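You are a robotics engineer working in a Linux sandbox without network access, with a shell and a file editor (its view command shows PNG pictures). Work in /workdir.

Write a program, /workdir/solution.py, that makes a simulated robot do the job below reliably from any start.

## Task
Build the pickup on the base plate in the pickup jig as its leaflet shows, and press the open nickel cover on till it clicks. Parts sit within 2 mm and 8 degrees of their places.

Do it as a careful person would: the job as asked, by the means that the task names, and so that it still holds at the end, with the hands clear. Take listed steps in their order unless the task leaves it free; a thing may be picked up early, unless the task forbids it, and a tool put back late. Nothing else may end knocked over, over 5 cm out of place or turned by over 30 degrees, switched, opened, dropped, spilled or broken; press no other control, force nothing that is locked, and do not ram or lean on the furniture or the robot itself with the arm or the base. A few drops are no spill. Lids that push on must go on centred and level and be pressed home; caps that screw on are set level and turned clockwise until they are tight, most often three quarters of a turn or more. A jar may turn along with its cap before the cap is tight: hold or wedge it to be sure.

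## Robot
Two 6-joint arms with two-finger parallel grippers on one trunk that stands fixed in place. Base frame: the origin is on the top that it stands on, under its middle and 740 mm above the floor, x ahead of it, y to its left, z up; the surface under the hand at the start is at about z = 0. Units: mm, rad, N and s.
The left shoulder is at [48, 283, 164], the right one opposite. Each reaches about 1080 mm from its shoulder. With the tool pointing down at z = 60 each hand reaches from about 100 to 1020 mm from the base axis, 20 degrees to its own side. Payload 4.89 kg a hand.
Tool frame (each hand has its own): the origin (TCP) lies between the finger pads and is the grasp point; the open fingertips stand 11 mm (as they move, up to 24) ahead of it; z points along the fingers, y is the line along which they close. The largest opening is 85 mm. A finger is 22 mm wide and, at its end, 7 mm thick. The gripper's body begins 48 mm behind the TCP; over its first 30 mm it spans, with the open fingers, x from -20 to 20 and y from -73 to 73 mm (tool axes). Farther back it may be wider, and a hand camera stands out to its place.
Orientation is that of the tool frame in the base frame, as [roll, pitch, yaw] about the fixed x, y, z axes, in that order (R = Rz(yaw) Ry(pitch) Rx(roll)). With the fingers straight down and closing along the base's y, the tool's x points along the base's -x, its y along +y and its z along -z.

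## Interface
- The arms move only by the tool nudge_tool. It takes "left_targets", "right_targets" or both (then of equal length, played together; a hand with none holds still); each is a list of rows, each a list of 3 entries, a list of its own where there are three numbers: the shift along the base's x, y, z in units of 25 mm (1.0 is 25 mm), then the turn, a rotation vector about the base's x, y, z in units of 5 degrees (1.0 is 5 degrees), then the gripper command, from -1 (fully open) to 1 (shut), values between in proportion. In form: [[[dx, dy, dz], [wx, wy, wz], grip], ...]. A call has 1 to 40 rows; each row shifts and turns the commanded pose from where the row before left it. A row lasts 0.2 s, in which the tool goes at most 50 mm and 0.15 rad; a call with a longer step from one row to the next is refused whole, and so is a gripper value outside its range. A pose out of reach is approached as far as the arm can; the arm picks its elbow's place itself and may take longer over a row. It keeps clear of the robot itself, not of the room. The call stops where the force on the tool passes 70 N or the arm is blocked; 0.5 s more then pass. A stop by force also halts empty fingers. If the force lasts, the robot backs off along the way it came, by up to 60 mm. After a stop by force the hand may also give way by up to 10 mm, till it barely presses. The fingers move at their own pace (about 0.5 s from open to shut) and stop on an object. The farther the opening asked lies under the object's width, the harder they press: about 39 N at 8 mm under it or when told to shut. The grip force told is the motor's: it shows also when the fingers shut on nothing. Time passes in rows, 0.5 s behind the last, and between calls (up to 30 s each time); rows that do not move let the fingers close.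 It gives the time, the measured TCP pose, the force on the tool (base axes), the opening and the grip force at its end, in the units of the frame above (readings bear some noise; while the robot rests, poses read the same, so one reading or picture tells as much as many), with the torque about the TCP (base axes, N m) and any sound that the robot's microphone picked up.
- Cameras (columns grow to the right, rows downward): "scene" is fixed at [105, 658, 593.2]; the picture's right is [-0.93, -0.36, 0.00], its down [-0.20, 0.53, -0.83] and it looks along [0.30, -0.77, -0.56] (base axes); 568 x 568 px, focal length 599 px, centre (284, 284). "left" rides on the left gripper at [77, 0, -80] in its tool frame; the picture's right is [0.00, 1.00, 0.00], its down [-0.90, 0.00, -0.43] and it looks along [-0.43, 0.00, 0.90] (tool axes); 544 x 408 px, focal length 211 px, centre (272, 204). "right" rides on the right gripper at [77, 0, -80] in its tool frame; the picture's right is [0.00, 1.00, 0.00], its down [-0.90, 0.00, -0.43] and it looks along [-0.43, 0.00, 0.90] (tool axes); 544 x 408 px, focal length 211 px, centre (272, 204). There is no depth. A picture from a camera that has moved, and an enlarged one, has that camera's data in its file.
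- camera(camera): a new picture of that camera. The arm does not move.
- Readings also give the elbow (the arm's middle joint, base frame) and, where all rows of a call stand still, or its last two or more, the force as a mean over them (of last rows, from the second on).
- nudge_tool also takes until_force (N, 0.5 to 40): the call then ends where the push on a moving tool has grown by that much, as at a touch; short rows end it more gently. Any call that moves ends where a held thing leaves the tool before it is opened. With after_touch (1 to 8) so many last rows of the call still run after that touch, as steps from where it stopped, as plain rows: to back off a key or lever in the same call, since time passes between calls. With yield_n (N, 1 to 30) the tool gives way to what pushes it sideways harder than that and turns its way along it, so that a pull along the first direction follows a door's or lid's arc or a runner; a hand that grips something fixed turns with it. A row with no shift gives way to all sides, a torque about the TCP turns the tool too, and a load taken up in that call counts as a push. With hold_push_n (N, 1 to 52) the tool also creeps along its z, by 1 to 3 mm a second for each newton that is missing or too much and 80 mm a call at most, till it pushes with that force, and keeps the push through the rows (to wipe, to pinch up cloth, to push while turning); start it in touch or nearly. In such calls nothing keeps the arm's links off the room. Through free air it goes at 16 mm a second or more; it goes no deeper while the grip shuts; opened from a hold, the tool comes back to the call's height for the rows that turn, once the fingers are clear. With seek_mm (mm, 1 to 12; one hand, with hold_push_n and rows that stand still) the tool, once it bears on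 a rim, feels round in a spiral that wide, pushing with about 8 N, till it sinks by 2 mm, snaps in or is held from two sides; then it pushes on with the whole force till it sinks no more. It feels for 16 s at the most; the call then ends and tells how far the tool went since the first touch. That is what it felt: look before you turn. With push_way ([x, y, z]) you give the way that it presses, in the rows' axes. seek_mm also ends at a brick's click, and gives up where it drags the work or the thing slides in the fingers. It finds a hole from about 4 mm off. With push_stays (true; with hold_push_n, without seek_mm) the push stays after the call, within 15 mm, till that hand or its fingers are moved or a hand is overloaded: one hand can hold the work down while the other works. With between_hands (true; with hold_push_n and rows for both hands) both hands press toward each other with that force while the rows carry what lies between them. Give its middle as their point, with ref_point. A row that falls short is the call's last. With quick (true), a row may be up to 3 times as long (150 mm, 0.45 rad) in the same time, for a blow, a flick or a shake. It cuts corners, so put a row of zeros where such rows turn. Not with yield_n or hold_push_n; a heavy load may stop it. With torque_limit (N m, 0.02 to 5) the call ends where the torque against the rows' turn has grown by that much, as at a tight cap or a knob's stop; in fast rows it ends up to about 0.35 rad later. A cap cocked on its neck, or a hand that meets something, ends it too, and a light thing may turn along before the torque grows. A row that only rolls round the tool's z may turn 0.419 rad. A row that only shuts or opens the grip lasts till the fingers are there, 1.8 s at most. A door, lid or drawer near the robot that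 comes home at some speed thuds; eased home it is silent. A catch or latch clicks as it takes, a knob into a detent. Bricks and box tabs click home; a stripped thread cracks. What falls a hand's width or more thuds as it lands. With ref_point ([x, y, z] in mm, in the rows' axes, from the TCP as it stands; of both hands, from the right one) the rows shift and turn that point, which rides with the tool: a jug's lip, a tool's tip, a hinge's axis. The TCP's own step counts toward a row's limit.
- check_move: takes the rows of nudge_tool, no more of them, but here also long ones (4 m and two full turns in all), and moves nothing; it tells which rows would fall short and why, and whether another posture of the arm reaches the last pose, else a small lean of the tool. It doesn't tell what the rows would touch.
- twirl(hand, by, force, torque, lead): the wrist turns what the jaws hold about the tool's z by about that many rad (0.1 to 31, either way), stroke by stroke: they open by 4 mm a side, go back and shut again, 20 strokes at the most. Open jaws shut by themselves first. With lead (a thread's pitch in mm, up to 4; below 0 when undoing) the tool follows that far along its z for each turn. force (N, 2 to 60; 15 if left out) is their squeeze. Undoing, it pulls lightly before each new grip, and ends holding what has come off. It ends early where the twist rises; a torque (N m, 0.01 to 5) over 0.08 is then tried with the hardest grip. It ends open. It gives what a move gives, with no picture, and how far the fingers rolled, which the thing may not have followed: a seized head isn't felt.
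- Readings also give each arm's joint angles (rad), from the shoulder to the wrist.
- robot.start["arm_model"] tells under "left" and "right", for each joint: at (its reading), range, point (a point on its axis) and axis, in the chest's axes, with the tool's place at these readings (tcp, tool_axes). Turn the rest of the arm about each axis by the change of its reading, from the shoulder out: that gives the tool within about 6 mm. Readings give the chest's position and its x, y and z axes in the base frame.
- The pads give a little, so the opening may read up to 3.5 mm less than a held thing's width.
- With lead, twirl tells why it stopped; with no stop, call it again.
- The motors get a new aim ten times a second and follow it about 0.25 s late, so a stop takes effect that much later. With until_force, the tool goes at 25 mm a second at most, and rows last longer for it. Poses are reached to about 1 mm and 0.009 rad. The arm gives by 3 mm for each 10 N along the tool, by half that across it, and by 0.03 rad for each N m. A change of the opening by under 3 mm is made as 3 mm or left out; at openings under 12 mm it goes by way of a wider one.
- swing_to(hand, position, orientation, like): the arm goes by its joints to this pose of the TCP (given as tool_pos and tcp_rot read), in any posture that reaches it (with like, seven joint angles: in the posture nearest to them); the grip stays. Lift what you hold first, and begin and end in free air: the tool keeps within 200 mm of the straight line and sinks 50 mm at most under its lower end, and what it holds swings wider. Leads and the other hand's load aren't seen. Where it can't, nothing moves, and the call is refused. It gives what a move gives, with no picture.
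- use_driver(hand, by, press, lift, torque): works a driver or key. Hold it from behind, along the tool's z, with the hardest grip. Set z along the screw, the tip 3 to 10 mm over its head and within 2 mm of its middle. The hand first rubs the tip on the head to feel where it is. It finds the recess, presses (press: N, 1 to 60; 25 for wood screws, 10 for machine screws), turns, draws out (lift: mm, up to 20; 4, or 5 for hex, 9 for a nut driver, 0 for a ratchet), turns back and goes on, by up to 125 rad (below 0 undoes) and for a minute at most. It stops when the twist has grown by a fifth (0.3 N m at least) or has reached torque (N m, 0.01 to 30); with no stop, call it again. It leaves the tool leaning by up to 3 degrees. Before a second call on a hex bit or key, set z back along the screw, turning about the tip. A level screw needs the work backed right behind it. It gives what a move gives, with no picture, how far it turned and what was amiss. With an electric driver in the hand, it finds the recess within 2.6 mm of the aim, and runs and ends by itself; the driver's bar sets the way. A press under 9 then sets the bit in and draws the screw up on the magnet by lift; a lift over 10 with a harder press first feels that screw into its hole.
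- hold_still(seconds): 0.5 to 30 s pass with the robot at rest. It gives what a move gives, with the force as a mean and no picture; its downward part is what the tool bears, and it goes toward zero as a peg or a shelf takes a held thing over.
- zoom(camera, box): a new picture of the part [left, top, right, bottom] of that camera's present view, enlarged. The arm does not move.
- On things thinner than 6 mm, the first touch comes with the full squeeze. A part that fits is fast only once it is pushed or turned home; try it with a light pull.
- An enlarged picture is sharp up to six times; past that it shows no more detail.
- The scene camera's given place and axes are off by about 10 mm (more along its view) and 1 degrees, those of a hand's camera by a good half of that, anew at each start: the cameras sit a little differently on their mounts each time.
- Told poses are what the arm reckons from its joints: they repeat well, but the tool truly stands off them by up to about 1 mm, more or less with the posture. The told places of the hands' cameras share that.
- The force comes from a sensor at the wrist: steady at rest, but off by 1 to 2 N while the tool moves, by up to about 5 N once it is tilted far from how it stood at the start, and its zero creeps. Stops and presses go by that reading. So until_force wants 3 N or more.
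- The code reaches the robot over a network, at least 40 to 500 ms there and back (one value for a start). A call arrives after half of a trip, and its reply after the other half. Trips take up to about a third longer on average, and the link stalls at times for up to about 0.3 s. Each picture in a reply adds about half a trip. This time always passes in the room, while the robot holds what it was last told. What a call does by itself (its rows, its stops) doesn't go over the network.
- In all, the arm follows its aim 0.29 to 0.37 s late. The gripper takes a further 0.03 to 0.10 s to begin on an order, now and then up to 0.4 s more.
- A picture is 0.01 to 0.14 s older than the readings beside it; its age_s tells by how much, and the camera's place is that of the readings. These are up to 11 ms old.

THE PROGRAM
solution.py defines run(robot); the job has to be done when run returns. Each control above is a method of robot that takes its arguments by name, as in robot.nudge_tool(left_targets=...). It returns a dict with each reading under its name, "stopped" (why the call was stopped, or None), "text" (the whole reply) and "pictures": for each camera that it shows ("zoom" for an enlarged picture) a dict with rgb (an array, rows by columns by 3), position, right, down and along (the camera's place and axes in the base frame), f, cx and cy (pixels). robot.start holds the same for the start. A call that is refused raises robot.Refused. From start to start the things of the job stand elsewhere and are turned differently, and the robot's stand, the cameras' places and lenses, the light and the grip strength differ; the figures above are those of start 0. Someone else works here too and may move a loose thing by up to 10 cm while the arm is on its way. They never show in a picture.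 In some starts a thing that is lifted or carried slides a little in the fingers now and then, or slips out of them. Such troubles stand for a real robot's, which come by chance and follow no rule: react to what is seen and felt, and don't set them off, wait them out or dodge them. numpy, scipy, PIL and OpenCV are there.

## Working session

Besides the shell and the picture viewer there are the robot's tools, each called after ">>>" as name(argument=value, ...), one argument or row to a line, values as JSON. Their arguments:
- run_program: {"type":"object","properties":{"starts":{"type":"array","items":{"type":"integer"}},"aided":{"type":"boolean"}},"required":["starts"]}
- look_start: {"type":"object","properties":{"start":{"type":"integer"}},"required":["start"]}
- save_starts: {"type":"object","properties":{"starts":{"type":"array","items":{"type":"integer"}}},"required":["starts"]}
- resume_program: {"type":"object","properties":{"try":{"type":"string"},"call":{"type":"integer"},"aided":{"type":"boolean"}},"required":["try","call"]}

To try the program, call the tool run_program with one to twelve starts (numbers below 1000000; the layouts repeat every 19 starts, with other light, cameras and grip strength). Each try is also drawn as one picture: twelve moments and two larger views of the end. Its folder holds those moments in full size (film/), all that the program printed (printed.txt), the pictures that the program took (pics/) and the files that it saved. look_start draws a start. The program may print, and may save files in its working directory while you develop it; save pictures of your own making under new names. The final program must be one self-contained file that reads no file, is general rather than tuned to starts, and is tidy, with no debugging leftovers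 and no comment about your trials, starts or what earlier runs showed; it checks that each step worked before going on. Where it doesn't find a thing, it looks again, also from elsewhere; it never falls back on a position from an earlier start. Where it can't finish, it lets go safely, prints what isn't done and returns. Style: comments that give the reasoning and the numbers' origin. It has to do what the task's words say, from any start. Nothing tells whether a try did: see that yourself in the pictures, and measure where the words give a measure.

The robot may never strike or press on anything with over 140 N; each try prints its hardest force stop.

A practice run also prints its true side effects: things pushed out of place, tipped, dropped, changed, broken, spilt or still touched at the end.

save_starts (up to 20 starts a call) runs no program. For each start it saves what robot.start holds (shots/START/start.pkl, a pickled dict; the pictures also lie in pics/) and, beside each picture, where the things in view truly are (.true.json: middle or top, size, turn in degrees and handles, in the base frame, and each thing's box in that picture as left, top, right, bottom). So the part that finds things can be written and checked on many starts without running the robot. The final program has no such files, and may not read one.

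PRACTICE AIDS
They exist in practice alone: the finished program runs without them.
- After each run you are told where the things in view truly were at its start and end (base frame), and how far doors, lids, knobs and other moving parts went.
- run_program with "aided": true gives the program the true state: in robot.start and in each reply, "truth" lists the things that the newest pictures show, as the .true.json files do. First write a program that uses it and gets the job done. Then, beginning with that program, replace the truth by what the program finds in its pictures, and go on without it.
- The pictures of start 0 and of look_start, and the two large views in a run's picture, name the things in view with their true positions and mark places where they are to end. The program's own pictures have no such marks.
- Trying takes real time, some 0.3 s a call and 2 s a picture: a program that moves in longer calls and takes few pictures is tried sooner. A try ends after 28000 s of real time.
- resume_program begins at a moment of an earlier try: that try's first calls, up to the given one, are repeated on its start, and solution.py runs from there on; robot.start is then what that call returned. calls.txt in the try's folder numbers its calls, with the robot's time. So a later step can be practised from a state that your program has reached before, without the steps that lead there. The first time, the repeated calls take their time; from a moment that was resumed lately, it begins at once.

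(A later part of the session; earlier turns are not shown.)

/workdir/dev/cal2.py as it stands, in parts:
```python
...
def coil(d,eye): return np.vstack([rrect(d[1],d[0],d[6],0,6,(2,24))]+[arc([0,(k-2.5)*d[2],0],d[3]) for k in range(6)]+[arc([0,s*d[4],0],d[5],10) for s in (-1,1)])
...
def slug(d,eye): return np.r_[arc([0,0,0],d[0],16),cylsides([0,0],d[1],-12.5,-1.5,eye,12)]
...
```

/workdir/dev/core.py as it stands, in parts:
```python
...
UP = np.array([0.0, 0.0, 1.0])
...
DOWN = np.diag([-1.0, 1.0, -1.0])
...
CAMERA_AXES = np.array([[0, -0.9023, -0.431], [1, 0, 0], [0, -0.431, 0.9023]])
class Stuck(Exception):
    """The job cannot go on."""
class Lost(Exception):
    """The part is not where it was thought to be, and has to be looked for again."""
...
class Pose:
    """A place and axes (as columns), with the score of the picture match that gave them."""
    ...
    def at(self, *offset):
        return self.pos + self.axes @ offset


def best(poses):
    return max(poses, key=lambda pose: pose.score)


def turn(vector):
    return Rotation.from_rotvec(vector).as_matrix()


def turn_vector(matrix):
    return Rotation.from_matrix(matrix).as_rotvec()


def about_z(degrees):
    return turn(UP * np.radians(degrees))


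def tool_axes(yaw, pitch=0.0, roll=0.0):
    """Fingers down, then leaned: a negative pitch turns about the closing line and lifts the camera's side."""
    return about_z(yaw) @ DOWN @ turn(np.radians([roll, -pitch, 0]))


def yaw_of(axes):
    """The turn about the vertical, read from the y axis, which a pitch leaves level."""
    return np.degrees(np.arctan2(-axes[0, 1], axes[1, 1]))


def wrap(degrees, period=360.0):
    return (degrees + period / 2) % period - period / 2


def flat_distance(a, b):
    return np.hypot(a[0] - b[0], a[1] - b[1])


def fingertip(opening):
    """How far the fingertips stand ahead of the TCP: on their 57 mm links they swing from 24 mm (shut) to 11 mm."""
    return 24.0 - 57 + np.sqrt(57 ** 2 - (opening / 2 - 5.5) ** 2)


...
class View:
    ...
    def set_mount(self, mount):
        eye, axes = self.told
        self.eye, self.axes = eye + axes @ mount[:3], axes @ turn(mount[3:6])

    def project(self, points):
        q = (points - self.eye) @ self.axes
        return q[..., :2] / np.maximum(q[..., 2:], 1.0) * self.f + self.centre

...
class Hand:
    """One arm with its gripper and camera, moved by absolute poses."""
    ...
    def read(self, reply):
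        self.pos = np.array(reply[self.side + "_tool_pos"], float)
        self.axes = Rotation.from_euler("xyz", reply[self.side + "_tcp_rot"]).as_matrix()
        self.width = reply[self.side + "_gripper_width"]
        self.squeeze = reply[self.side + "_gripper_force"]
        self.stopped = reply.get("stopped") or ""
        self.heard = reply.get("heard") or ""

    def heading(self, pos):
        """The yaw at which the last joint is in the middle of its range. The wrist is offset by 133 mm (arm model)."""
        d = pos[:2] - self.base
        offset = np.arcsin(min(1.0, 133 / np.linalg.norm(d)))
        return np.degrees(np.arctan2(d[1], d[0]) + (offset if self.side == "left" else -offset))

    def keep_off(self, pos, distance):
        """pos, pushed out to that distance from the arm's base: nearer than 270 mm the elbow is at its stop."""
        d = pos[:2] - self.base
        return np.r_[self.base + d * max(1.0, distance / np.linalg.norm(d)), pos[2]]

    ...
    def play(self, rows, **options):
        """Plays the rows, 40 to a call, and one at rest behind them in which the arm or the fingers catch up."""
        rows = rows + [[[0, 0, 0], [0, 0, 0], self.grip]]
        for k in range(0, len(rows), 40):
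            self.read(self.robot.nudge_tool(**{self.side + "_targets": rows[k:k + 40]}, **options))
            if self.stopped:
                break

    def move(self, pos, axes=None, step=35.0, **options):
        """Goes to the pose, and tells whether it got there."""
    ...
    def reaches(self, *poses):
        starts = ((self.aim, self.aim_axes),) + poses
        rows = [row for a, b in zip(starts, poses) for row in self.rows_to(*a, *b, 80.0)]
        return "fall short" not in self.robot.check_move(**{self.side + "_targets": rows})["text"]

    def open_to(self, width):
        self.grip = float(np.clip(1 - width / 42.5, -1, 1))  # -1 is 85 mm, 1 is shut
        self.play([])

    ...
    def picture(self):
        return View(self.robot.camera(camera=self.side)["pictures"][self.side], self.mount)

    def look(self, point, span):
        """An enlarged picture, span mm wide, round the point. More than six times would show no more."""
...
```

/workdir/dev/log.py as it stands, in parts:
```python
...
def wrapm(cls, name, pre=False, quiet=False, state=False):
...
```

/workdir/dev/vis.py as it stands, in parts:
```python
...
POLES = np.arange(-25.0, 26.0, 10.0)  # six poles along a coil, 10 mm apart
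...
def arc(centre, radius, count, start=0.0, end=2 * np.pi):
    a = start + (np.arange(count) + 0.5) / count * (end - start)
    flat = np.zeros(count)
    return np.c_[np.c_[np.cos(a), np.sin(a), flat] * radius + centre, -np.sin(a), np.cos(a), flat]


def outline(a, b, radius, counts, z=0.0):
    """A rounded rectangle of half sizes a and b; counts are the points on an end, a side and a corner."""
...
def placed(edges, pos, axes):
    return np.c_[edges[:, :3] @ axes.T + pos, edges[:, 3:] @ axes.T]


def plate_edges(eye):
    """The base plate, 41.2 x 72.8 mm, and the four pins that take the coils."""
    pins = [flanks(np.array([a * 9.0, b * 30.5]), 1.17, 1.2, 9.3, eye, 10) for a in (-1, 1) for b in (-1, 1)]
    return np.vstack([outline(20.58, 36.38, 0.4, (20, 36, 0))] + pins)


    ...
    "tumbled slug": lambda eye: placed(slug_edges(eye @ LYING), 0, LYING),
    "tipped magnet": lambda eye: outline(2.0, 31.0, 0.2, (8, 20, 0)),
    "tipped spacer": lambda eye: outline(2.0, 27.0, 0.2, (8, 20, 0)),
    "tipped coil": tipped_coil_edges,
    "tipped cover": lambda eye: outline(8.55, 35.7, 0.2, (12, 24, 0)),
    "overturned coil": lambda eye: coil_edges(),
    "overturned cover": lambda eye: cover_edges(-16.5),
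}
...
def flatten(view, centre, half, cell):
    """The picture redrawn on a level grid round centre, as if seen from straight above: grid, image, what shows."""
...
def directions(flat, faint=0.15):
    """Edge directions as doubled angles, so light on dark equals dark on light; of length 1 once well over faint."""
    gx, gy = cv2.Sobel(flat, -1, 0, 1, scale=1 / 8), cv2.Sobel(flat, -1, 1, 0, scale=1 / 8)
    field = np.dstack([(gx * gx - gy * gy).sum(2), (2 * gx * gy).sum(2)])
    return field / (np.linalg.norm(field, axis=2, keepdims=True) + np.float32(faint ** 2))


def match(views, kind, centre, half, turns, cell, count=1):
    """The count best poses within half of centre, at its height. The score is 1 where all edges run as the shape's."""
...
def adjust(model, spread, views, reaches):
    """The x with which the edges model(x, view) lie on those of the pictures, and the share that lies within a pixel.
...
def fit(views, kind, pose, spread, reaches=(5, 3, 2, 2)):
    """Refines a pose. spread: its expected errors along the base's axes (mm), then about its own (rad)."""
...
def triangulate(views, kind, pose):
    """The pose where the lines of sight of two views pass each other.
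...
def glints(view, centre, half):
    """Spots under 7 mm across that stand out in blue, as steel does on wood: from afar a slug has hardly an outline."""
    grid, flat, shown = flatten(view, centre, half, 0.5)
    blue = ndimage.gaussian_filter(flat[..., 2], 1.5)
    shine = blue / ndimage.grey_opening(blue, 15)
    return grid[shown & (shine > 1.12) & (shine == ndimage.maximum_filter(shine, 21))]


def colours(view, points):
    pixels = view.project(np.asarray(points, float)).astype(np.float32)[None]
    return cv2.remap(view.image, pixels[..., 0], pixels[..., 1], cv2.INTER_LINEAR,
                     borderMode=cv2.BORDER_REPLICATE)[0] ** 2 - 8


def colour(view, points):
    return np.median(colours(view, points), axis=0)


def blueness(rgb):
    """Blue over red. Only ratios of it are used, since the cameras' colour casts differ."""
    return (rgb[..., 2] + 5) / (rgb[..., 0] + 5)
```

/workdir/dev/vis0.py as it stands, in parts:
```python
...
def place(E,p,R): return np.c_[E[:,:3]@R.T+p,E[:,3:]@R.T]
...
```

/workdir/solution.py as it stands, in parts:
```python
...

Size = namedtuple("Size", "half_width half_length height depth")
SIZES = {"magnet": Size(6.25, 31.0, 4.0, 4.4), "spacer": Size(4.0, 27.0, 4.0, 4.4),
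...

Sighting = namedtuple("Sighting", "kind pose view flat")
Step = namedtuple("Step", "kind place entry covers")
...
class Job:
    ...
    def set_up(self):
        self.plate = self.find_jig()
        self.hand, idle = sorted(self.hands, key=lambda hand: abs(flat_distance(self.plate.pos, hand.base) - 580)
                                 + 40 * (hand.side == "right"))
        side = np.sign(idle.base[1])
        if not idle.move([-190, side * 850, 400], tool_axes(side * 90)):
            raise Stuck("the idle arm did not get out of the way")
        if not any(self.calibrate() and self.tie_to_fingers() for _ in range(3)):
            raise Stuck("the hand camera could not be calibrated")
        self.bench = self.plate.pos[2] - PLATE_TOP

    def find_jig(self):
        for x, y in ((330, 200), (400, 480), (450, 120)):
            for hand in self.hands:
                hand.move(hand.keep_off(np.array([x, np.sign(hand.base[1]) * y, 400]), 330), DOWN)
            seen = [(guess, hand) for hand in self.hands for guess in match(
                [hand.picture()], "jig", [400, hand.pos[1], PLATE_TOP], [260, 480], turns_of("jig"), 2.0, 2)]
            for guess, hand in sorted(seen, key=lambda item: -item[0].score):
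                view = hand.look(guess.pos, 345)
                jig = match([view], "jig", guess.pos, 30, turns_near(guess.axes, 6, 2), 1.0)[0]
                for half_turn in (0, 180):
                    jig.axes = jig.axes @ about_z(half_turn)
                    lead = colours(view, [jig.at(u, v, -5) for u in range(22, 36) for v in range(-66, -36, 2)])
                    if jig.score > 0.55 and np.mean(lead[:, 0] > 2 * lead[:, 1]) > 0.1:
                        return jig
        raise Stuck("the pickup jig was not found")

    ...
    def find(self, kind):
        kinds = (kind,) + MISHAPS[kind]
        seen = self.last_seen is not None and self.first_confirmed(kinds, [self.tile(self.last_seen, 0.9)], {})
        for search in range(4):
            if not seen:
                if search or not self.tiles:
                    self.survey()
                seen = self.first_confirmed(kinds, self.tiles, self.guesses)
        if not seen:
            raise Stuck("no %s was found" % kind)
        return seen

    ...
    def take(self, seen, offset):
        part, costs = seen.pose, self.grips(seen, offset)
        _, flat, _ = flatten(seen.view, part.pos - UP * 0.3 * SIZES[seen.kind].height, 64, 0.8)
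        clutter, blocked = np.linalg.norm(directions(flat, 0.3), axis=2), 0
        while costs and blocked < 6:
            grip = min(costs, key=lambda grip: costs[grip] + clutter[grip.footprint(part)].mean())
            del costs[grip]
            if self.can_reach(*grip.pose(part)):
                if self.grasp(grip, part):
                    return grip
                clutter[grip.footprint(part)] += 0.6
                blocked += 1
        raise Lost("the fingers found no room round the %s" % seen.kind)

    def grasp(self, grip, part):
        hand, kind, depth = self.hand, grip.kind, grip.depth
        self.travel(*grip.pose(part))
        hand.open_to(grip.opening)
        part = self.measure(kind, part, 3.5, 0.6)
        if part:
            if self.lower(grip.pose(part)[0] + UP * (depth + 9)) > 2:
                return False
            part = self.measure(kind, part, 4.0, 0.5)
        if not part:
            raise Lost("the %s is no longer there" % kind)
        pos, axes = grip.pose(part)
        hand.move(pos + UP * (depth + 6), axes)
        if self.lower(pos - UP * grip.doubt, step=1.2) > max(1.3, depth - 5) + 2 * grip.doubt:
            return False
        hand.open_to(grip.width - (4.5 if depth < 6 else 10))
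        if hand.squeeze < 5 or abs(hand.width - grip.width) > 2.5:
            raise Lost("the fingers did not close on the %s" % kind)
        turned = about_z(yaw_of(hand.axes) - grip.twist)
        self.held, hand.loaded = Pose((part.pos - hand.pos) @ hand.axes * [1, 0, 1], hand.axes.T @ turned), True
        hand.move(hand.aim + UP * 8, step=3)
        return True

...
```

```bash
cd /workdir; sed -n 420,700p dev/job.py; cat dev/log.py; cat dev/mk.sh; cat dev/sm.py
```

```text
            self.lower(pos - UP * 2, 3.0, 0.8)
        self.release(margin)

    def park(self, pitch):
        for spot, yaw in self.free_spot(0)[:20]:
            axes = tool_axes(yaw, pitch)
            if self.can_reach(spot + UP * 20, axes):
                return self.set_down(spot, axes)
        raise Stuck("there is no free spot on the bench")

    def turn_over(self, seen):
        kind, part = seen.kind, seen.pose
        across = 90 * (kind == "tumbled slug")
        if self.yard:
            spot, yaw = self.yard
            twist = yaw - yaw_of(part.axes)
            if seen.flat and flat_distance(part.pos, spot) < 30 and abs(wrap(twist - across, 180)) < 20:
                grip = Grip(kind, 90 * round(twist / 90), -65, -9.3 if across else -14.0,
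                            max(SIZES[kind].height, 4.9) + 0.5)
                if self.grasp(grip, part):
                    return self.set_down(spot, tool_axes(yaw, 21))
        self.survey()
        reached = ((spot, yaw) for spot, yaw in self.free_spot(170)[:40] if self.can_reach(spot + UP * 18, tool_axes(yaw, -65)))
        self.yard = next(reached, None)
        if not self.yard:
            raise Stuck("there is no room on the bench to set a %s upright" % kind)
        spot, yaw = self.yard
        grip = self.take(seen, 0.0)
        self.set_down(spot, tool_axes(yaw + wrap(across + grip.twist, 180), grip.pitch), 4.0 if across else 8.0)

    # Building

    def seat(self, step):
        base = self.coil if step.kind == "slug" else self.plate
        return Pose(base.at(*step.place), base.axes)

    def sight(self):
        view = self.hand.look(self.plate.at(0, 0, 8), 105)
        to_come = self.to_do[0 if self.held else 1:]
        if CREAM_COIL in to_come:
            shape = "plate" if BLACK_COIL in to_come else "plate's free half"
            self.plate = self.measure(shape, self.plate, 2.5, 0.5, view) or self.plate
        elif self.coil and to_come:
            self.coil = self.measure("cream coil", self.coil, 2.5, 0.5, view) or self.coil
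            black = to_come == [COVER] and self.measure("black coil", self.seat(BLACK_COIL), 2.5, 0.5, view)
            if black:
                halfway = turn(turn_vector(black.axes @ self.coil.axes.T) / 2)
                self.plate = Pose((black.pos + self.coil.pos) / 2 - UP * BLACK_COIL.place[2], halfway @ self.coil.axes)
        return view

    def inspect(self):
        axes = tool_axes(wrap(yaw_of(self.plate.axes), 180))
        self.travel(self.plate.pos - 30 * axes[:, 0], axes)
        return self.sight()

    def seated(self, step, view, slack=0.0):
        target = self.seat(step)
        if step in SLUGS:
            part = self.measure("slug top", target, 2.5, 0.5, view)
            if not part or flat_distance(part.pos, target.pos) > 1.8:
                return False
            top = np.median(colours(view, arc(part.pos, 0.8, 8)[:, :3]), axis=0)
            bobbin = np.median(colours(view, [target.at(u, v, -3) for u in (-5.5, 5.5) for v in (-2, 0, 2)]), axis=0)
            return blueness(top) > 1.13 * blueness(bobbin)
        part = self.measure(step.kind, target, 2.5, 0.6, view)
        return bool(part and flat_distance(part.pos, target.pos) < (1.3 if step in (MAGNET, *SPACERS) else 2.0) + slack
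                    and abs(wrap(yaw_of(part.axes) - yaw_of(target.axes))) < 3)

    def check_hold(self, kind):
        hand, small = self.hand, kind == "slug"
        part = Pose(hand.pos + hand.axes @ self.held.pos, hand.axes @ self.held.axes)
        view = hand.look(part.at(0, 0, -5 * small), 40 if small else 105)
        shape = "held slug" if small else kind
        found = match([view], shape, part.pos, 2.5, [part.axes], 0.15 if small else 0.3)[0]
        seen = fit([view], shape, found, [1, 1, 0.1, 0, 0, 0] if small else [1, 1, 0.2, 0.01, 0.01, 0.02], (4, 3, 2))
        inner = Pose((seen.pos - hand.pos) @ hand.axes * [1, kind != "spacer", 1], hand.axes.T @ seen.axes)
        if found.score < (0.35 if small else 0.5) or abs(inner.pos[0] - self.held.pos[0]) > 1.5:
            return False
        self.held = inner
        return True

    def tool_for(self, step):
        target = self.seat(step)
        twist = 0 if step.kind == "slug" else yaw_of(DOWN @ self.held.axes)
        ahead = self.hand.heading(target.pos) if step == MAGNET else 0
        axes = tool_axes(ahead + wrap(yaw_of(target.axes) - twist - ahead, 180))
        return target.pos - axes @ self.held.pos, axes

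    def line_up(self, step):
        hand, height = self.hand, SIZES[step.kind].height
        tip = self.held.at(0, 0, -height)
        aim = self.seat(step).at(0, 0, -height) + AIMS[self.insertions[step] % len(AIMS)]
        self.insertions[step] += 1
        for _ in range(3):
            miss = (aim - hand.pos - hand.axes @ tip) * [1, 1, 0]
            if np.linalg.norm(miss) < 0.25:
                break
            if np.linalg.norm(miss) > 0.7:
                hand.move(hand.aim + 0.7 * miss)
            else:
                hand.move(hand.aim, turn(np.cross(miss, UP) / max(tip[2], 30)) @ hand.aim_axes)

    def put(self, step):
        hand = self.hand
        pos, axes = self.tool_for(step)
        back = 60 if step == MAGNET else 30
        self.travel(pos - back * axes[:, 0], axes)
        if not self.check_hold(step.kind):
            return False
        if step.covers:
            view = self.sight()
            disturbed = [other for other in step.covers if not self.seated(other, view, 0.5)]
            if disturbed:
                self.to_do[:0] = disturbed
                return False
        for _ in range(4):
            pos, axes = self.tool_for(step)
            hand.move(pos - back * axes[:, 0] + UP * (step.entry + 16), axes, step=15)
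            if not self.check_hold(step.kind):
                return False
            self.sight()
            pos, axes = self.tool_for(step)
            hand.move(pos + UP * (step.entry + 8), axes, step=15)
            hand.move(pos + UP * (step.entry + 2), step=3)
            self.line_up(step)
            if self.press(step.kind, pos[2]):
                self.release(5.5 if step.kind == "spacer" else 8.0)
                return True
            hand.move([*hand.aim[:2], pos[2] + step.entry + 16], step=5)
        return False

    def press(self, kind, z):
        hand = self.hand
        if kind == "slug":
            return self.lower([*hand.aim[:2], z + 7.4], 5, 0.6) < 1.4
        left = self.lower([*hand.aim[:2], z - 2.5], 8 if "coil" in kind else 6, 0.7) - 2.5
        return left < (5.0 if kind == "cover" else 2.8)

    def click_cover(self):
        hand = self.hand
        for force in (32, 40, 40):
            cover = self.measure("cover", self.seat(COVER), 2.5, 0.6, self.inspect()) or self.seat(COVER)
            hand.open_to(61)
            touch = cover.pos + UP * fingertip(hand.width)
            hand.move(touch + UP * 8, tool_axes(wrap(yaw_of(cover.axes), 180)), step=8)
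            self.lower(touch - UP * 19, force, 0.7)
            clicked = hand.heard_click()
            for _ in range(2):
                hand.move([*hand.aim[:2], touch[2] + 15], step=4)
            if clicked:
                return
        raise Stuck("the cover is on but did not click")

    def attempt(self, step):
        seen = self.find(step.kind)
        offset = {"slug": 6.0, "spacer": np.copysign(10.0, (self.plate.axes @ step.place)[0])}.get(step.kind, 0.0)
        try:
            if seen.kind != step.kind:
                self.turn_over(seen)
            else:
                grip = self.take(seen, offset)
                if not (grip.usual and self.put(step)):
                    self.park(grip.pitch)
        except Lost:
            self.release()
        self.last_seen = self.hand.pos

    def build(self):
        self.set_up()
        attempts = Counter()
        while self.to_do:
            step = self.to_do[0]
            attempts[step] += 1
            if attempts[step] > 12:
                raise Stuck("the %s could not be put in its place" % step.kind)
            self.attempt(step)
            view = self.inspect()
            while self.to_do and attempts[self.to_do[0]] and self.seated(self.to_do[0], view):
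                self.last_seen = None
                if self.to_do.pop(0) == CREAM_COIL:
                    self.coil, self.tiles = self.seat(CREAM_COIL), []
        self.click_cover()

    def stand_clear(self):
        if self.held:
            try:
                self.park(0)
            except (Lost, Stuck):
                self.lower([*self.hand.aim[:2], self.bench + 25], 3.0)
                self.release()
        if self.hand:
            self.hand.move([*self.hand.aim[:2], max(self.hand.aim[2], 220)], step=15)


def run(robot):
    job = Job(robot)
    try:
        job.build()
    except (Stuck, robot.Refused) as reason:
        print("Stopped: %s. Not done: %s." % (reason, ", ".join([step.kind for step in job.to_do] + ["the cover's click"])))
    job.stand_clear()


# ---------------- dev logger (not part of the final program) ----------------
import pickle, functools, time, traceback
np.set_printoptions(precision=2, suppress=True, linewidth=220)
EV = []; ST = dict(n=0, depth=0, quiet=0, t=0, truth=None)
def _s(x):
    if isinstance(x, Pose):
        return 'P(%.2f %.2f %.2f y%.1f t%.1f s%.2f)' % (*x.pos, yaw_of(x.axes), np.degrees(np.arccos(min(1, abs(x.axes[2, 2])))), x.score)
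    if isinstance(x, Step): return '%s%s' % (x.kind, x.place[:2])
    if isinstance(x, dict): return ''
    if isinstance(x, Grip): return 'G(%d,%d,%.0f)' % (x.twist, x.pitch, x.offset)
    if isinstance(x, View): return 'V%d' % x.n
    if isinstance(x, np.ndarray) and x.shape == (3, 3): return 'R(y%.1f t%.1f)' % (yaw_of(x), np.degrees(np.arccos(min(1, abs(x[2, 2])))))
    if isinstance(x, (list, tuple, np.ndarray)): return '[' + ' '.join(_s(a) for a in list(x)[:8]) + ']'
    if isinstance(x, (float, np.floating)): return '%.2f' % x
    if hasattr(x, '__dict__'): return type(x).__name__
    return str(x)
LINES = ['   0 begin']
def say(*a): LINES.append('%4d %s%s' % (ST['n'], ' ' * ST['depth'], ' '.join(map(str, a))))
class Spy:
    def __init__(s, r): s.r = r; s.start = r.start; s.Refused = r.Refused
    def __getattr__(s, k):
        def f(**kw):
            j = ST.get('job')
            if j and j.hand and hasattr(j, 'wood'):
                P = lambda p: p and (p.pos.tolist(), p.axes.tolist())
                EV.append(('state', ST['n'], dict(side=j.hand.side, mount=j.hand.mount.tolist(), plate=P(j.plate), coil=P(j.coil), held=P(j.held), todo=[STEPS.index(t) for t in j.to_do],
                           wood=j.wood.tolist(), grip=j.hand.grip, last=None if j.last_seen is None else j.last_seen.tolist(), lens=j.hand.lens['f'])))
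            ST['n'] += 1; r = getattr(s.r, k)(**kw); ST['t'] = r.get('time', ST['t'])
            if r.get('heard') or (r.get('stopped') and 'until_force' not in kw) or 'left the tool' in str(r.get('stopped')): say('!!', r.get('heard'), r.get('stopped'))
            if k == 'check_move' and 'fall short' in r['text']: say('!!', r['text'][:200])
            if r.get('truth'): EV.append(('truth', ST['n'], r['truth']))
            return r
        return f
_vi = View.__init__
def _init(s, picture, mount=np.zeros(6)):
    _vi(s, picture, mount); s.n = ST['n']; h = ST['job'].hand
    EV.append(('view', s.n, dict({k: v for k, v in picture.items() if k != 'rgb'}, mount=np.array(mount), tool=h and (h.pos, h.axes, h.width))))
View.__init__ = _init
def wrapm(cls, name, pre=False, quiet=False, state=False):
    f = getattr(cls, name)
    def g(s, *a, **k):
        if pre: say('>', name, _s(a), 't=%d' % ST['t'])
        ST['depth'] += 1; ST['quiet'] += quiet
        try: r = f(s, *a, **k)
        except Exception as e:
            if pre: say('X', name, repr(e))
            raise
        finally: ST['depth'] -= 1; ST['quiet'] -= quiet
        h = s if cls is Hand else s.hand
        if not ST['quiet'] and (not pre or r is not None):
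            say(name, '' if pre else _s(a), '->', _s(r), *(['at', _s(h.pos), 'F', _s(h.force), 'w', h.width, 'q', h.squeeze, 'STOP' * bool(h.stopped)] if state else []))
        return r
    setattr(cls, name, g)
for n, o in dict(attempt='p', take='p', put='p', calibrate='q', find_jig='q', survey='pq', candidates='q', confirm='q', lower='s', press='', click_cover='p', check_hold='', seated='',
                 set_down='p', turn_over='p', free_spot='q', park='p', grasp='p', line_up='s', tie_to_fingers='q', let_go='p', inspect='p', release='p').items():
    if hasattr(Job, n): wrapm(Job, n, 'p' in o, 'q' in o, 's' in o)
wrapm(Hand, 'open_to', state=True)
_match, _fit = match, fit
def match(views, kind, centre, *a, **k):
    r = _match(views, kind, centre, *a, **k)
    ST['best'] = max(ST.get('best', 0), r[0].score)
    if not ST['quiet']: ST['m'] = 'match %s d%s s%.2f' % (kind, _s(r[0].pos - centre), r[0].score); say(ST['m'])
    return r
def fit(views, kind, pose, *a, **k):
    r = _fit(views, kind, pose, *a, **k); EV.append(('fit', [v.n for v in views], kind, r.pos, r.axes, r.score))
    if not ST['quiet']:
        if LINES[-1].endswith(ST.get('m', '#')): LINES[-1] += ' fit ' + _s(r)
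        else: say('fit', kind, _s(r))
    return r
_cf = Job.confirm
def _confirm(s, *a):
    ST['best'] = 0; k = len(EV); r = _cf(s, *a); f = [e for e in EV[k:] if e[0] == 'fit' and len(e[1]) == 2][0]
    EV[k:] = [e for e in EV[k:] if e[0] != 'fit'] + [f, ('confirm', f[1], a[0], a[1].pos, a[1].axes, a[2], bool(r))]
    LINES[-1] += ' m%.2f ' % ST['best'] + _s(Pose(*f[3:])); return r
Job.confirm = _confirm
_tf = Job.tie_to_fingers
def _tie(s):
    p = s.plate.pos.copy(); k = len(EV); r = _tf(s); F = sorted((e for e in EV[k:] if e[0] == 'fit'), key=lambda e: -e[5])
    EV[k:] = [e for e in EV[k:] if e[0] != 'fit'] + F[:1]; LINES[-1] += ' d%s s%.2f' % (_s(s.plate.pos - p), F[0][5]); return r
Job.tie_to_fingers = _tie
_ji = Job.__init__
def _jinit(s, robot): _ji(s, robot); ST['job'] = s
Job.__init__ = _jinit
_run = run
def run(robot):
    import builtins, io, contextlib
    out = io.StringIO()
    try:
        with contextlib.redirect_stdout(out): _run(Spy(robot))
    except Exception: out.write(traceback.format_exc())
    j = ST['job']; say('END t=%d' % ST['t'], out.getvalue(), 'mount', j.hand and j.hand.mount * [1, 1, 1, 1e3, 1e3, 1e3], _s(j.plate))
    open('log.txt', 'w').write('\n'.join(LINES) + '\n'); pickle.dump(EV, open('ev.pkl', 'wb'))
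    print(out.getvalue()[-600:], 'calls', ST['n'], 't', ST['t'], 'retries', sum(' X ' in l for l in LINES))
#!/bin/sh
cd /workdir && cat dev/core.py dev/vis.py dev/job.py dev/log.py > solution.py && python -m pyflakes solution.py 2>/dev/null; python -c "import solution"
# sm.py runprefix : one-line-per-event summary of irregularities
import sys,glob,re
for d in sorted(glob.glob('/workdir/runs/%s*'%sys.argv[1]),key=lambda d:int(d.split('start')[1])):
    try: L=open(d+'/log.txt').read().split('\n')
    except: print(d,'no log'); continue
    out=[]; last=None; step=''
    for l in L:
        m=re.match(r' *(\d+) +(.*)',l)
        if not m: continue
        n,t=m[1],m[2]
        if t.startswith('> attempt'):
            step=t[11:t.index(')')+1].replace(' ','').replace('.0','').replace('(0,0)','').replace('(0,','(')
            continue
        ev=None
        if t.startswith('X ') and not t.startswith(('X take Lost(\'the fingers did','X take Lost(\'the part','X take Lost(\'the %s'%'x','X turn_over','X park','X attempt')): ev=t.replace('Lost(','').replace('the ','')[:50]
        elif t.startswith('> park'): ev='park'
        elif t.startswith('> turn_over'): ev='turn '+re.sub(r'(\.\d)\d',r'\1',t[14:].split(' s0')[0].split(' s1')[0])
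        elif t.startswith('grasp -> False'): ev='blocked'
        elif t.startswith(('press','check_hold','seated','calibrate','tie_to')) and '-> False' in t: ev=t.split(' ')[0]+'F'+('('+t.split('[')[1].split(' V')[0]+')' if t.startswith('seated') and t.split('[')[1].split('(')[0].replace(' ','') not in step else '')
        elif t.startswith('!!') and 'snap' not in t and 'fall short' not in t and 'left the tool' not in t: ev=t[:70]
        elif t.startswith('END'): ev=t[:t.index('mount')] if 'mount' in t else t; step=''
        if ev:
            out.append((' || %s:'%step if step!=last else '')+' %s %s;'%(n,ev)); last=step
    print(d.split('/')[-1]+':',''.join(out)[:int(sys.argv[2]) if len(sys.argv)>2 else 900])
```

```bash
cd /workdir; cat > dev/job.py <<'EOF'


# ---------------------------------------------------------------------------------------------------------------------
# The parts and their order

# height: of the part's frame over what it lies on. depth: how far under its top the fingertips go; on the 4 mm bars
# that is a little more than their height, because the tips' corners are rounded.
Size = namedtuple("Size", "half_width half_length height depth")
SIZES = {
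    "magnet": Size(6.25, 31.0, 4.0, 4.4),
    "spacer": Size(4.0, 27.0, 4.0, 4.4),
    "black coil": Size(8.87, 34.0, 11.0, 8.8),
    "cream coil": Size(8.87, 34.0, 11.0, 8.8),
    "cover": Size(20.67, 36.5, 17.1, 12.0),
    "slug": Size(2.44, 2.44, 14.0, 5.0),
    "tumbled slug": Size(2.44, 7.0, 2.44, 5.4),
    "tipped magnet": Size(2.0, 31.0, 12.5, 8.0),
    "tipped spacer": Size(2.0, 27.0, 8.0, 7.0),
    "tipped coil": Size(5.5, 34.0, 17.7, 14.0),
    "tipped cover": Size(8.55, 36.5, 41.3, 18.0),
    "overturned coil": Size(8.87, 34.0, 11.0, 8.8),
    "overturned cover": Size(20.67, 36.5, 17.1, 12.0),
}
# What to look for when a part is not found upright.
FALLEN = {
    "magnet": ("tipped magnet",),
    "spacer": ("tipped spacer",),
    "black coil": ("tipped coil", "overturned coil"),
    "cream coil": ("tipped coil", "overturned coil"),
    "cover": ("overturned cover", "tipped cover"),
    "slug": ("tumbled slug",),
}

# place: in the frame of the base plate, whose x points to the lead; for slugs in that of the cream coil.
# entry: how far over its place the part first can meet something (a pin's tip, a hole's rim, a coil's flange).
# hides: the steps that cannot be checked once this part is on.
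Step = namedtuple("Step", "kind place entry hides")
MAGNET = Step("magnet", (0, 0, 4), 3, ())
SPACERS = tuple(Step("spacer", (u, 0, 4), 11, ()) for u in (-12.6, 12.6))
BLACK_COIL = Step("black coil", (9, 0, 15), 7, (MAGNET, *SPACERS))
CREAM_COIL = Step("cream coil", (-9, 0, 15), 7, SPACERS[:1])
SLUGS = tuple(Step("slug", (0, v, 3), 11, ()) for v in POLES.tolist())
COVER = Step("cover", (0, 0, 18.5), 17, SLUGS)
STEPS = (MAGNET, *SPACERS, BLACK_COIL, CREAM_COIL, *SLUGS, COVER)

PLATE_TOP = 26.0  # over the bench, with the plate in the jig
RACK_TOP = 14.0  # the rack on which magnet and spacers are laid out
TRAVEL = 95.0  # at this height of the TCP a held part clears the finished pickup (44 mm) by about 20 mm

# Yaw, pitch and roll of the tool, then the TCP's distance beyond and back from the plate's middle. Turns about all
# three axes and two distances are what tells an error of the camera's place from one of its direction.
CALIBRATION_POSES = ((0, 0, 0, 0, 130), (0, 0, 0, 70, 55), (0, 0, 0, 0, 55), (0, -25, 0, 0, 60), (0, 0, 22, 20, 60),
                     (0, 0, -22, 20, 60), (-90, 0, 0, 20, 55), (90, 0, 0, 20, 55), (180, 0, 0, 20, 55))
# A fallen part may lie with an end, or a wide one with a side, on the jig's 12 mm board: up to 0.25 rad.
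SLANTS = ((0, 0, 0), (0.12, 0, 0), (-0.12, 0, 0), (0.24, 0, 0), (-0.24, 0, 0))
ROLLS = ((0, 0.25, 0), (0, -0.25, 0))
# The chamfers catch a part from about 0.8 mm off. One that missed twice is aimed about that far to each side in turn.
AIMS = ((0, 0, 0), (0, 0, 0), (0.7, 0, 0), (-0.7, 0, 0), (0, 0.7, 0), (0, -0.7, 0))

# A part as found, with the picture from above; flat tells that it lies level on the bench or the rack.
Sighting = namedtuple("Sighting", "kind pose view flat")


def turns_near(axes, span, step):
    return [about_z(a) @ axes for a in np.arange(-span, span + 0.01, step)]


def turns_of(kind, yaw=0.0, span=88, step=4):
    """The turns to search. Half a turn changes no part; a tumbled slug may also lean on something by about 45 deg."""
    if kind == "tumbled slug":
        leans = [about_z(yaw) @ turn([tilt, 0, 0]) for tilt in (-0.8, 0, 0.8)]
        return [axes for lean in leans for axes in turns_near(lean, span, 2 * step)]
    return [np.eye(3)] if kind == "slug" else turns_near(about_z(yaw), span, step)


def top_over_frame(kind, part):
    """A tumbled slug's frame lies in its middle; that of all else in its top."""
    return np.abs(part.axes[2, 1:]) @ [7, 2.44] if kind == "tumbled slug" else 0.0


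class Grip:
    """A way to take a part.

    twist: the tool's yaw against the part; at 0 the fingers close on its ends, at 90 on its sides.
    offset: how far from the pads' middle, toward the camera, the part comes to lie.
    doubt: by how much the part's height may be off.
    usual: the part can be built in from this grip. After any other it is first set down in the open.
    """

    def __init__(self, kind, twist, pitch, offset, depth, doubt=0.0, usual=False):
        self.kind, self.twist, self.pitch, self.offset = kind, twist, pitch, offset
        self.depth, self.doubt, self.usual = depth, doubt, usual
        self.width = 2 * (SIZES[kind].half_width if twist % 180 else SIZES[kind].half_length)
        self.opening = min(85, self.width + 9)

    def pose(self, part):
        """The tool's pose, reckoned from the lower corner of the 22 mm wide fingertips."""
        yaw = yaw_of(part.axes) + self.twist
        edge = 11 if self.pitch > 0 else -11
        corner = part.pos + tool_axes(yaw)[:, 0] * (edge - self.offset)
        corner[2] += top_over_frame(self.kind, part) - self.depth
        axes = tool_axes(yaw, self.pitch)
        return corner - axes @ [edge, 0, fingertip(self.width - 1)], axes

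    def footprint(self, part):
        """The cells under the open fingers, with 2 mm to spare, in a map of 0.8 mm cells and 64 mm round the part."""
        u, v = np.meshgrid(np.arange(-13.0, 13.1, 0.5), np.arange(-1.0, 12.1, 0.5) + self.opening / 2)
        feet = np.vstack([np.c_[u.ravel() - self.offset, s * v.ravel()] for s in (-1, 1)])
        feet = feet @ tool_axes(yaw_of(part.axes) + self.twist)[:2, :2].T
        return tuple(np.round(feet / 0.8 + 80).astype(int).T)


# ---------------------------------------------------------------------------------------------------------------------
# The job. A score is the share of a shape's edges that a picture bears out: about 0.7 or more where the thing is
# there, and 0.4 or less on a bare seat or bench. The thresholds lie between.

class Job:
    def __init__(self, robot):
        self.hands = [Hand(robot, side) for side in ("left", "right")]
        self.hand = None  # the one that works
        self.plate = self.coil = None  # the poses of the base plate and, once it is on, the cream coil
        self.held = None  # the held part's pose in the tool frame
        self.bench = self.wood = None  # the bench's height and colour
        self.last_seen = None  # where the hand last had, or expected, the part in work
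        self.yard = None  # the spot and yaw at which fallen parts are turned over
        self.to_do, self.insertions = list(STEPS), Counter()
        self.tiles, self.guesses, self.surveys = [], {}, 0  # the pictures of the bench, and what they suggest

    # Setting up

    def set_up(self):
        """Picks the arm that has the jig nearest the middle of its reach (270 to 915 mm), and calibrates it."""
        self.plate = self.find_jig()
        self.hand, idle = sorted(self.hands, key=lambda hand: abs(flat_distance(self.plate.pos, hand.base) - 580)
                                 + 40 * (hand.side == "right"))
        side = np.sign(idle.base[1])
        if not idle.move([-190, side * 850, 400], tool_axes(side * 90)):  # swung back, its elbow is out of the way too
            raise Stuck("the idle arm did not get out of the way")
        if not any(self.calibrate() and self.tie_to_fingers() for _ in range(3)):
            raise Stuck("the hand camera could not be calibrated")
        self.bench = self.plate.pos[2] - PLATE_TOP

    def find_jig(self):
        """Looks with both hands, from up to three places. The plate's red lead confirms the jig and tells its turn."""
        for x, y in ((330, 200), (400, 480), (450, 120)):
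            seen = []
            for hand in self.hands:
                hand.move(hand.keep_off(np.array([x, np.sign(hand.base[1]) * y, 400]), 330), DOWN)
            for hand in self.hands:
                found = match([hand.picture()], "jig", [400, hand.pos[1], PLATE_TOP], [260, 480], turns_of("jig"), 2, 2)
                seen += [(guess, hand) for guess in found]
            for guess, hand in sorted(seen, key=lambda item: -item[0].score):
                view = hand.look(guess.pos, 345)
                jig = match([view], "jig", guess.pos, 30, turns_near(guess.axes, 6, 2), 1.0)[0]
                for half_turn in (0, 180):
                    jig.axes = jig.axes @ about_z(half_turn)
                    # The lead leaves the plate at one corner, and covers about a quarter of this patch.
                    lead = colours(view, [jig.at(u, v, -5) for u in range(22, 36) for v in range(-66, -36, 2)])
                    if jig.score > 0.55 and np.mean(lead[:, 0] > 2 * lead[:, 1]) > 0.1:
                        return jig
        raise Stuck("the pickup jig was not found")

    def calibrate(self):
        """Finds the camera's mount and the plate's pose together, as those that explain views from all round."""
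        hand = self.hand
        hand.open_to(85)
        hand.overlook(self.plate.pos, [*self.plate.pos[:2], 340])
        view = hand.look(self.plate.pos, 345)
        start = match([view], "jig", self.plate.pos, 45, turns_near(self.plate.axes, 4, 1), 1.0)[0]
        corners = outline(20.58, 36.38, 0.4, (2, 2, 0))
        # The unknowns: the mount's shift and turn (spread as the robot's description gives it), the plate's shift, yaw.
        spread = np.array([5, 5, 5, 0.015, 0.015, 0.015, 20, 20, 5, 0.05])
        views, sightings, x = [], [], np.zeros(10)

        def plate(x):
            return start.pos + x[6:9], turn(UP * x[9]) @ start.axes

        def misses(x):
            shape = placed(corners, *plate(x))[:, :3]
            for view in views:
                view.set_mount(x[:6])
            pixels = [(view.project(shape) - sighting).ravel() for view, sighting in zip(views, sightings)]
            return np.r_[np.concatenate(pixels) / 3, x / spread]  # a coarse match is good to about 3 pixels

        def model(dx, view):
            view.set_mount((x + dx)[:6])
            pos, axes = plate(x + dx)
            return placed(plate_edges(axes.T @ (view.eye - pos)), pos, axes)

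        # Each view's coarse match improves the estimate with which the next one is aimed.
        for yaw, pitch, roll, beyond, back in CALIBRATION_POSES:
            pos, axes = plate(x)
            tool = tool_axes(yaw, pitch, roll)
            station = pos + about_z(yaw) @ [beyond, 0, 0] - back * tool[:, 2]
            if abs(wrap(yaw - hand.heading(pos))) > 160 or not self.go(station, tool):  # the last joint ends at 165
                continue
            view = hand.look(pos, 130)
            found = best(match([view], "plate", pos + UP * dz, 24, turns_near(axes, 2, 1), 0.4)[0]
                         for dz in range(-9, 10, 3))
            if found.score > 0.45:
                views.append(view)
                sightings.append(view.project(placed(corners, found.pos, found.axes)[:, :3]))
                x = least_squares(misses, x, loss="soft_l1", x_scale=spread).x
                hand.mount = x[:6]
        if len(views) < 6:
            return False
        dx, score = adjust(model, spread, views, (5, 3, 2, 2))
        hand.mount, self.plate = (x + dx)[:6], Pose(*plate(x + dx), score)
        return score > 0.55

    def tie_to_fingers(self):
        """The told tool pose is off by up to 1 mm, so the mount is shifted until the fingers show where they belong."""
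        hand = self.hand
        self.travel(self.plate.pos + [20, 0, 0], DOWN)
        hand.open_to(20)
        axes = hand.axes @ np.diag([1.0, -1.0, -1.0])
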